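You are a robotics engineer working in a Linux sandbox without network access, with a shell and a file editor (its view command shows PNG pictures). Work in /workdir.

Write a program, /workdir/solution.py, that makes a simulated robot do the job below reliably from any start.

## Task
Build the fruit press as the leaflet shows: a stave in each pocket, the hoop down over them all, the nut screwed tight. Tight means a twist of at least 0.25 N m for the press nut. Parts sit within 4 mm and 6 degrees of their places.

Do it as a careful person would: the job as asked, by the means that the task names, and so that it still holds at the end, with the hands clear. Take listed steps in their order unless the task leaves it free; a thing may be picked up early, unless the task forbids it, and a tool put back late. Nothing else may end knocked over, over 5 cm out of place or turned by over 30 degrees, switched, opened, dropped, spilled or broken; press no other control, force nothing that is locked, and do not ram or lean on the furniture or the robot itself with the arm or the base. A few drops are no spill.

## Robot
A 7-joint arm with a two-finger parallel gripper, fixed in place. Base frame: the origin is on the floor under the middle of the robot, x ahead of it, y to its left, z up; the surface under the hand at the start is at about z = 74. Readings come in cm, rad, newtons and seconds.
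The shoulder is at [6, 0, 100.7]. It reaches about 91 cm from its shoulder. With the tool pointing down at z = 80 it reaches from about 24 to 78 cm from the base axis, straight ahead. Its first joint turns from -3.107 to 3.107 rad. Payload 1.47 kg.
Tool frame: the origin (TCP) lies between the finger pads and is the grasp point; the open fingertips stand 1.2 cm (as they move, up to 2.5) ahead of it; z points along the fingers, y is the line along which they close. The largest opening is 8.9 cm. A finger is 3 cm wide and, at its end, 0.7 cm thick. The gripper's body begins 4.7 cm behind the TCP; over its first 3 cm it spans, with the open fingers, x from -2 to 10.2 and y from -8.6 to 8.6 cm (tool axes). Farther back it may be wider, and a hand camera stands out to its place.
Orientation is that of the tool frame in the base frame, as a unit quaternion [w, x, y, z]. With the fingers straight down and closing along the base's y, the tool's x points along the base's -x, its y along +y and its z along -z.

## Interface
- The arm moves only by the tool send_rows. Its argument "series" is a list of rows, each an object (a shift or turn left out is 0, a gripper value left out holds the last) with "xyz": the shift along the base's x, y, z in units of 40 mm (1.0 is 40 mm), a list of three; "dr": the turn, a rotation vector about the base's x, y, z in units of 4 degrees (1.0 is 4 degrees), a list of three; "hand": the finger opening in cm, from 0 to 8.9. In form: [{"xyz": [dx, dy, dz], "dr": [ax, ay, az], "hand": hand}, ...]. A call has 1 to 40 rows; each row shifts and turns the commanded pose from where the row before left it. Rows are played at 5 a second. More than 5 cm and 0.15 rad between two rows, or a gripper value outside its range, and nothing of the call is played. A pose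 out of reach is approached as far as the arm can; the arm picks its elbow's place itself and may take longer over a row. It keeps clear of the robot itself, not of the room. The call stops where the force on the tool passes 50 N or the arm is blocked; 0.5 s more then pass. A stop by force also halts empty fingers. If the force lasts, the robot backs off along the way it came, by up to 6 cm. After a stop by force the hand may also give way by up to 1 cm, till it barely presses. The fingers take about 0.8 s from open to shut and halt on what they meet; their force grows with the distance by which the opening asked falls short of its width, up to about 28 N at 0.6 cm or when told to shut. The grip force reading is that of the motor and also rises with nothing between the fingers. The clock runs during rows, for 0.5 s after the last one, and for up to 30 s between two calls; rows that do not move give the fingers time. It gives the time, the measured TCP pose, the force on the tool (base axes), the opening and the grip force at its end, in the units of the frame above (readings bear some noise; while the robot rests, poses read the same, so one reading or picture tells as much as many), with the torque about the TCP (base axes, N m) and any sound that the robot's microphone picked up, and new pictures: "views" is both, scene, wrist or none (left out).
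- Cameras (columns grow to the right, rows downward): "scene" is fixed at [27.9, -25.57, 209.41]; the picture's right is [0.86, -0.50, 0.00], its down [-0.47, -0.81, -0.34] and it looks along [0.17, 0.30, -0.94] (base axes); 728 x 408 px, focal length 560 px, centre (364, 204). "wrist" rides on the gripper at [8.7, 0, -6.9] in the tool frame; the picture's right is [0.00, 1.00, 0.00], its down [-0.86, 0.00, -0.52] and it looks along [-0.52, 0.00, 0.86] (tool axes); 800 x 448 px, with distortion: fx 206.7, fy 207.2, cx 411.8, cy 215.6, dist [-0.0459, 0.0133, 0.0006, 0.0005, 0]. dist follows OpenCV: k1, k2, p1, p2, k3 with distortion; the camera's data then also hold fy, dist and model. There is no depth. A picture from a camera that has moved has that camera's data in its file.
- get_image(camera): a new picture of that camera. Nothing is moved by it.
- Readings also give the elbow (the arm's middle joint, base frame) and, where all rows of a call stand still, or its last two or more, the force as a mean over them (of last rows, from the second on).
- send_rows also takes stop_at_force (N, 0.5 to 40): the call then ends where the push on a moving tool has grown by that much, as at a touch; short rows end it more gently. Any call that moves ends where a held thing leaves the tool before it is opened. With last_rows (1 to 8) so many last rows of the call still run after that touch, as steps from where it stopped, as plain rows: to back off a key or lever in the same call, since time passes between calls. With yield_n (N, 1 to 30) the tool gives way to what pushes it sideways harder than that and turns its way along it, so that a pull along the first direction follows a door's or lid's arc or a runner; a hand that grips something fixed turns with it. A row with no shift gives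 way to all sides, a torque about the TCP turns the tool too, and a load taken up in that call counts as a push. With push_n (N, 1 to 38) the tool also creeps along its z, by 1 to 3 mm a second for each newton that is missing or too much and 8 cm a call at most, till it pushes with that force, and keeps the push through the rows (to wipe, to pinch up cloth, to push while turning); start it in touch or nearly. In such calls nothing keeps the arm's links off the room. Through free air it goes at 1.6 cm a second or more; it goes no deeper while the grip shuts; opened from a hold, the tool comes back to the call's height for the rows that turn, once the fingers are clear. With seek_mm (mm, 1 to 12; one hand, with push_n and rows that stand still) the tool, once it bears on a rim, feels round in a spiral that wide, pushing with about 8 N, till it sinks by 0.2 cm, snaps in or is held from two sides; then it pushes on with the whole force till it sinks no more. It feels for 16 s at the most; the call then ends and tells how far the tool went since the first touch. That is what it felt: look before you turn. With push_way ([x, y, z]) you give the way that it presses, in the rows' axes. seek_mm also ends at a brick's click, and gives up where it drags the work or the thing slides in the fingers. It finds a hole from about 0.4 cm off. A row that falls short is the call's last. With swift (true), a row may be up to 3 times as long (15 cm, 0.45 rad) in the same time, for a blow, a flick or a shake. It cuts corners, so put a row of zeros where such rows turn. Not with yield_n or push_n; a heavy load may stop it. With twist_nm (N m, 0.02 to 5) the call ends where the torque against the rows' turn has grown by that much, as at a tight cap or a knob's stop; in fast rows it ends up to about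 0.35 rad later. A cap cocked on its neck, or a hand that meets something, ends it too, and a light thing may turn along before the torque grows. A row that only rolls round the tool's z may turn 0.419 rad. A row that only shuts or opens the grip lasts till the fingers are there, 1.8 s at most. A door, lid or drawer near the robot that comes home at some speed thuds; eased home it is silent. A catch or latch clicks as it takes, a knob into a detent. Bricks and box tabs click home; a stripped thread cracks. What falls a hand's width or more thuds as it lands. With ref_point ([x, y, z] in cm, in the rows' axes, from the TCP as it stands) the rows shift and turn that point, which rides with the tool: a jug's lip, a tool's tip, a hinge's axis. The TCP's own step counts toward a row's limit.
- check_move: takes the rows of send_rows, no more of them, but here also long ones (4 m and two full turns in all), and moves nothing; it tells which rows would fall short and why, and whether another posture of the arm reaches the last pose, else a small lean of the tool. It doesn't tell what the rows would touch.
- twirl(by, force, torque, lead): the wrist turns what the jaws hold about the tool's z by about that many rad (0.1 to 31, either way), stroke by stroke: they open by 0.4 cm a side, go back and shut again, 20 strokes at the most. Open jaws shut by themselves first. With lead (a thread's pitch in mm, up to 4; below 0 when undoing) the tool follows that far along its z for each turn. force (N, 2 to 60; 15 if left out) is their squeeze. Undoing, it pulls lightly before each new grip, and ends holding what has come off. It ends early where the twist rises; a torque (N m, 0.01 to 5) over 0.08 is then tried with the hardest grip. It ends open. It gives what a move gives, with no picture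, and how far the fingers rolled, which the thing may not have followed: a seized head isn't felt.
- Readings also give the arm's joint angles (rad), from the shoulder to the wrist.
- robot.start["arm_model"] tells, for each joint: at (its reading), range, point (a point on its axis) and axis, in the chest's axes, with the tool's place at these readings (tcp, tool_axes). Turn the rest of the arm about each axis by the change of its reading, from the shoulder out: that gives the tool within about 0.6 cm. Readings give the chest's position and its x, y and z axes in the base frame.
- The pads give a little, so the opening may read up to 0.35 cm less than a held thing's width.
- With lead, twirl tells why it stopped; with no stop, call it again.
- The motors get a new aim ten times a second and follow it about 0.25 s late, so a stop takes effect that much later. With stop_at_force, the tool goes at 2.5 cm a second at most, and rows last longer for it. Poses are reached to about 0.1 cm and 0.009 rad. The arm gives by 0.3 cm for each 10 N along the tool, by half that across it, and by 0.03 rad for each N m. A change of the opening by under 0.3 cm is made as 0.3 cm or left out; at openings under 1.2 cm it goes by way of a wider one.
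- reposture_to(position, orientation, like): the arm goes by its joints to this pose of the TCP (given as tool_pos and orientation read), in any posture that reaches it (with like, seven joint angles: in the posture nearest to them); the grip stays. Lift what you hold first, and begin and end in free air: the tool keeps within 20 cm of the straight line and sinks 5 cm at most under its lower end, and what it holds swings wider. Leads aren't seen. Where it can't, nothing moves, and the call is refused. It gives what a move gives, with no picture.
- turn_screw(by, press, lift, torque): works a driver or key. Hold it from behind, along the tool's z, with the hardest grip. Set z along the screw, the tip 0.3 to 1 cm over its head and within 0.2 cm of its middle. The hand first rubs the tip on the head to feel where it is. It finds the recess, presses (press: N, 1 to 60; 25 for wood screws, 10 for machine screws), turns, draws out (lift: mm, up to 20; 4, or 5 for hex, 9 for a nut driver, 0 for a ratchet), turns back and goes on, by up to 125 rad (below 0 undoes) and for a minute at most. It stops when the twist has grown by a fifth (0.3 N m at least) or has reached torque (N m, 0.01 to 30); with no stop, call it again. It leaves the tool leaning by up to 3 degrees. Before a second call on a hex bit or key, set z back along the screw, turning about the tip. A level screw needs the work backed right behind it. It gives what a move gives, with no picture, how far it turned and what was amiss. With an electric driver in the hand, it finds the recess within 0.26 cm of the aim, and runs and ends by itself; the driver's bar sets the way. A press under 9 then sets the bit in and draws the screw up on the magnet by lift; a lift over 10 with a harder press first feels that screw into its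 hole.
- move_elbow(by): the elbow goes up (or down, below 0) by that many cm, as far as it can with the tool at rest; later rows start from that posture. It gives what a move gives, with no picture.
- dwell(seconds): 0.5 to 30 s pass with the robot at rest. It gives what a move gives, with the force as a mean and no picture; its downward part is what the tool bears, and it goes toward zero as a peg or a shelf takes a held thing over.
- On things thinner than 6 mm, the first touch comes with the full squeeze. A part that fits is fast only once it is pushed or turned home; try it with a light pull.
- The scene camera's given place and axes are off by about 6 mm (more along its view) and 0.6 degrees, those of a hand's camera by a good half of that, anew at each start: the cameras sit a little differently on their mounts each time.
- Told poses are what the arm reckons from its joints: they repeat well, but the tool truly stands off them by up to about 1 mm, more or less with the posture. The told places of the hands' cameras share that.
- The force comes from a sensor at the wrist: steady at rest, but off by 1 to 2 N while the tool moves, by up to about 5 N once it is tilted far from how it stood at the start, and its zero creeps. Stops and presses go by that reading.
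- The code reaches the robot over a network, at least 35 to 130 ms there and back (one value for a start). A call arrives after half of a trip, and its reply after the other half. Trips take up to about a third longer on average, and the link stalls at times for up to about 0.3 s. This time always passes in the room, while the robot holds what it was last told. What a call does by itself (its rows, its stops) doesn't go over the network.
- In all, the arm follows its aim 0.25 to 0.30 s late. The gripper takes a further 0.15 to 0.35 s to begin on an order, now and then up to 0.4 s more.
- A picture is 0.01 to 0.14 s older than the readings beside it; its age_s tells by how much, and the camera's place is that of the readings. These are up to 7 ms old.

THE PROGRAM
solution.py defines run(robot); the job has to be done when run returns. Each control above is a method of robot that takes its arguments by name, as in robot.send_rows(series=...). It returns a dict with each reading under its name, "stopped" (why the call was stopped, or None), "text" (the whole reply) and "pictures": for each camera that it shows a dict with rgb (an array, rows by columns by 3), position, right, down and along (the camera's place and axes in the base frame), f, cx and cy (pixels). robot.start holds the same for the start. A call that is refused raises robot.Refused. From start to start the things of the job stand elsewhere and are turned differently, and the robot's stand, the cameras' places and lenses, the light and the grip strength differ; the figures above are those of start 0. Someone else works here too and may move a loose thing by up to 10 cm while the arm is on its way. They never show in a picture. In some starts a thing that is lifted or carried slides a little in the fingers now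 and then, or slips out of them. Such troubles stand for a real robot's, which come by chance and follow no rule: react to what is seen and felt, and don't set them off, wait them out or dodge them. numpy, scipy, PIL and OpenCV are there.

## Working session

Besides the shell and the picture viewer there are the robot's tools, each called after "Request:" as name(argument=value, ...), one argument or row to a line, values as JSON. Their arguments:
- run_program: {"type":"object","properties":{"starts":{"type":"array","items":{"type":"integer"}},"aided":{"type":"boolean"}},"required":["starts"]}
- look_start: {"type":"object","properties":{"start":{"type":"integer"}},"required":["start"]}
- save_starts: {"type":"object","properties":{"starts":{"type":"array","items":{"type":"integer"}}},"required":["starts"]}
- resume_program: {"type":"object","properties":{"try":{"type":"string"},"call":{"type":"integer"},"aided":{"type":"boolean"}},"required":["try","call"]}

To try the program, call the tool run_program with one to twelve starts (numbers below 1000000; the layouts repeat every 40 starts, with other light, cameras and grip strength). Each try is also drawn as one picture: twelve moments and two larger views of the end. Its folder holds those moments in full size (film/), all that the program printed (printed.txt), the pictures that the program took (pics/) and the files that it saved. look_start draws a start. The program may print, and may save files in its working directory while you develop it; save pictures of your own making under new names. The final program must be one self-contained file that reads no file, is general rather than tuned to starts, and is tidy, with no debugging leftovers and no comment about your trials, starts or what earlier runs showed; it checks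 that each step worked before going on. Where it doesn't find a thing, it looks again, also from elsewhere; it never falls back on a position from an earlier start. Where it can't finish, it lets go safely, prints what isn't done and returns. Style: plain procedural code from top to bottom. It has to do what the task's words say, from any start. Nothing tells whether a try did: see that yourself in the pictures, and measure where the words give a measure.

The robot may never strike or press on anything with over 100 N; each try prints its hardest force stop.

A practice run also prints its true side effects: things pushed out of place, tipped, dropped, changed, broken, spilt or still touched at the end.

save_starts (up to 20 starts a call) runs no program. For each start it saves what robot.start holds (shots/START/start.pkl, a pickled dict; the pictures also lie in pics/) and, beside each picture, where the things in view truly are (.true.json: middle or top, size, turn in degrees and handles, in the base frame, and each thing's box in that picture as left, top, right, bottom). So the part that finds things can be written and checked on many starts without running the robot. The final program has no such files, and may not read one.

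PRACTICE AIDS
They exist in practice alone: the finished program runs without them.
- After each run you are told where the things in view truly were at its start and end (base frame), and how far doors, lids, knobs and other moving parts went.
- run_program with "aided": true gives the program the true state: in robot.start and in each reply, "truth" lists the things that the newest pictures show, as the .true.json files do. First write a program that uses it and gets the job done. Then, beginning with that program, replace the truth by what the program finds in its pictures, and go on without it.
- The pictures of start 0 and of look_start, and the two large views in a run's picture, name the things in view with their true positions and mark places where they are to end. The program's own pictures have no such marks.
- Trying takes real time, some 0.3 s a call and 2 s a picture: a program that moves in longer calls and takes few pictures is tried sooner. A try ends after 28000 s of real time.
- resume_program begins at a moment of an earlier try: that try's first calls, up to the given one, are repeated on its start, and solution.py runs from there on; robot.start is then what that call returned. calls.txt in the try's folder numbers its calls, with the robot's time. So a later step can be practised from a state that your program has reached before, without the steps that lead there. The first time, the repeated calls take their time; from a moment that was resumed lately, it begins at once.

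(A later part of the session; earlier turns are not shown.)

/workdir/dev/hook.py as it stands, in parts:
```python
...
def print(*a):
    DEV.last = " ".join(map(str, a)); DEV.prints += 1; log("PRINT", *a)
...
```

View /tmp/rings.png

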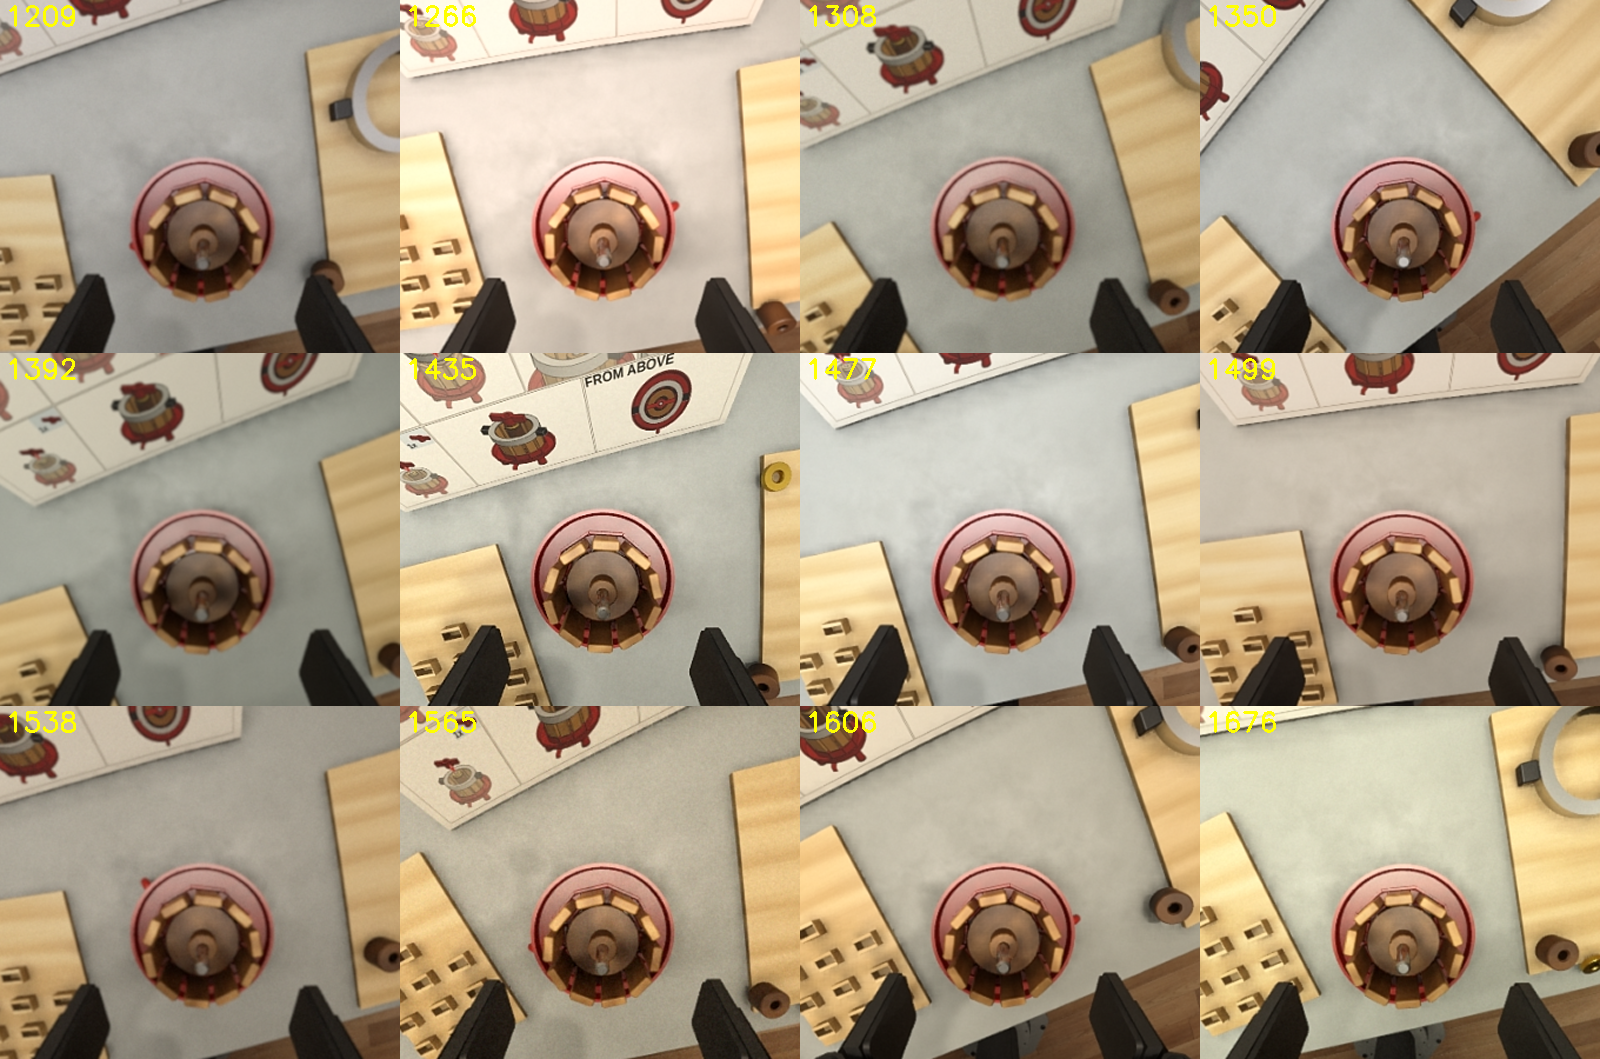

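View /tmp/ends.png

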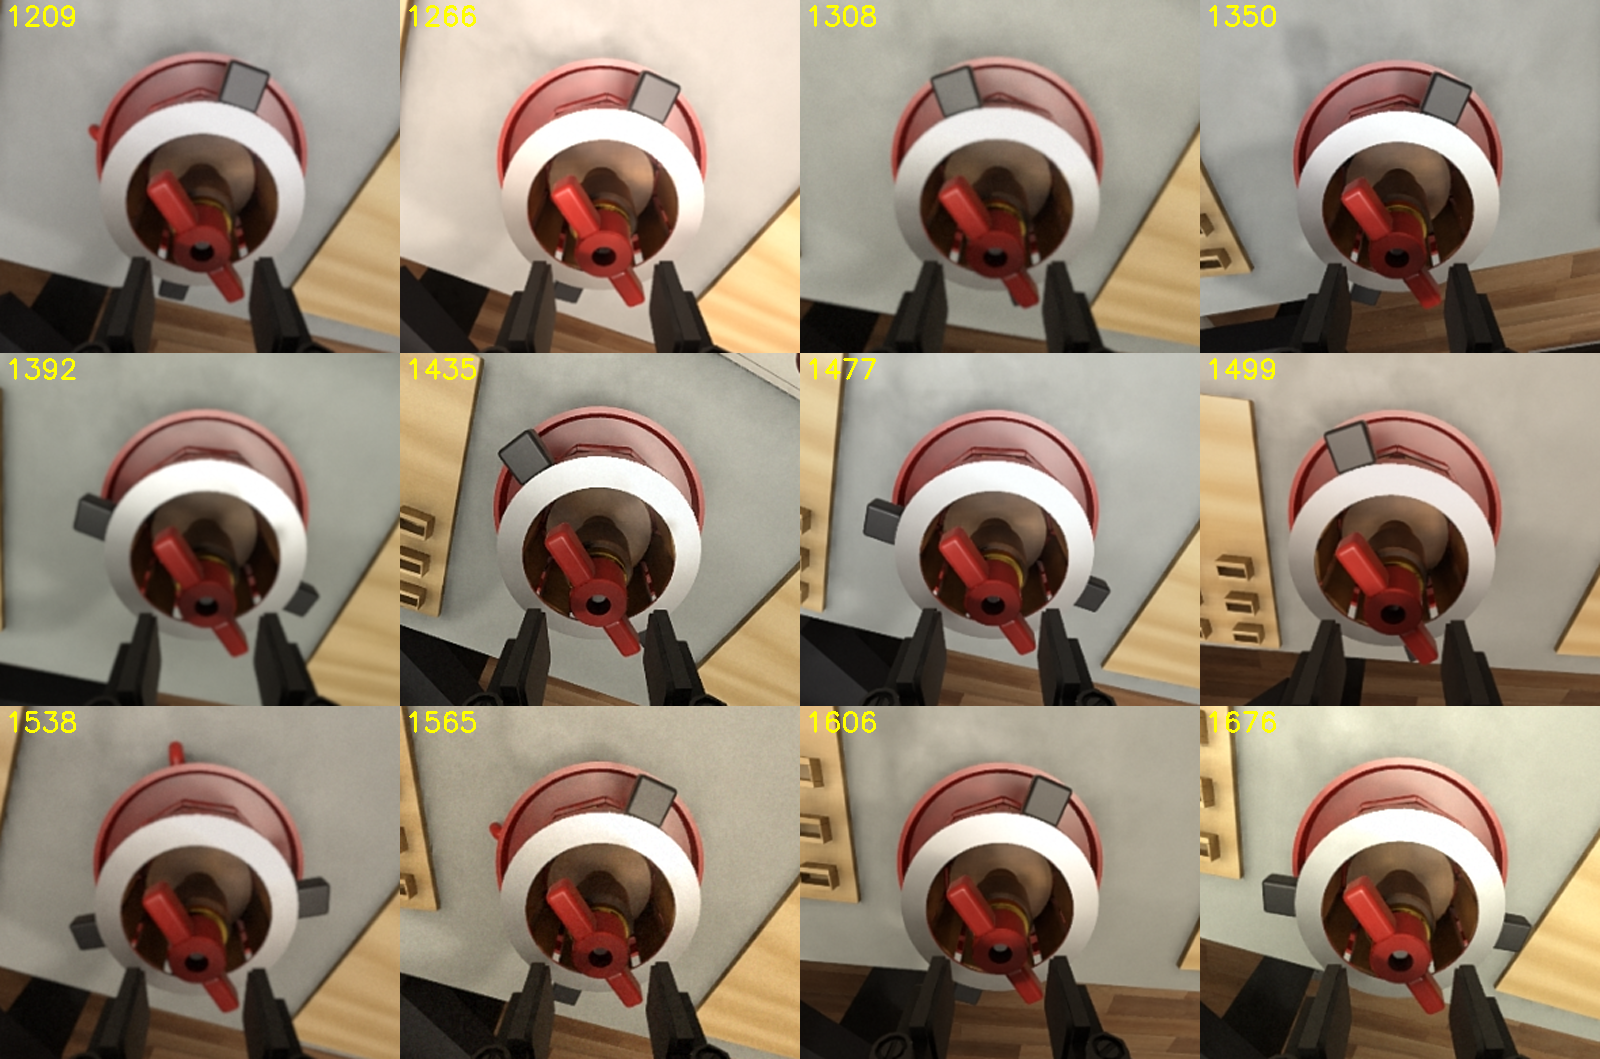

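```bash
cd /workdir && cmp solution.py /tmp/final_E.py && echo same && python3 -c "import ast;ast.parse(open('solution.py').read());print('ok')" && wc -l solution.py && grep -n "open(\|truth\|pickle\|imwrite\|\.save(" solution.py | head; grep -n "0\.55" solution.py | head
```

```text
same
ok
1875 solution.py
275:WOOD, GREY, RED, BRASS = (0.27, 0.34, 0.22), (0.01, 0.04, 0.2), (0.9, 0.2, 0.55), (0.2, 0.6, 0.5)
282:     ring(0, 0.57, 3.4, 14.4), box((-0.55, 0.55), (-10.4, -8.2), (1.5, 2.9))],
345:    clear=0.55)
934:    return [look(place - 12 * heading(bearing(place)), distance, pitch=0.55), look(place, distance, pitch=0.3)]
988:            for (guess, share), bar in zip(found, (0.55, 0.7, 0.8)):
1064:        if share > 0.55 and calibrate(guess):
1084:        if share < 0.55:
1335:def pan_is_there(view, least=0.55):
1352:    if share < 0.55:
1466:    for least in (0.78, 0.65, 0.55):
```

```bash
cd /workdir && grep -n -i "tight" solution.py | head -20; ls -dt tries/* runs/* 2>/dev/null | head -5
```

```text
754:    For a change of posture the hand rises clear of things, and until the elbow is no longer tightly folded.
1613:TIGHT = 0.55                # N m: the twist asked for, with a margin
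1662:def tighten():
1666:        if arm.torque[2] > TIGHT:
1672:    """Turn the nut, stroke by stroke, until it is tight on the washer. False where it has come off the spindle."""
1673:    tight = False
1684:            if tight and down:
1687:            tight = False
1691:                    tight = tighten()
1834:    """Start the nut on the spindle and screw it tight."""
runs/049_start1676
runs/049_start1350
runs/049_start1477
runs/049_start1538
runs/049_start1565
```

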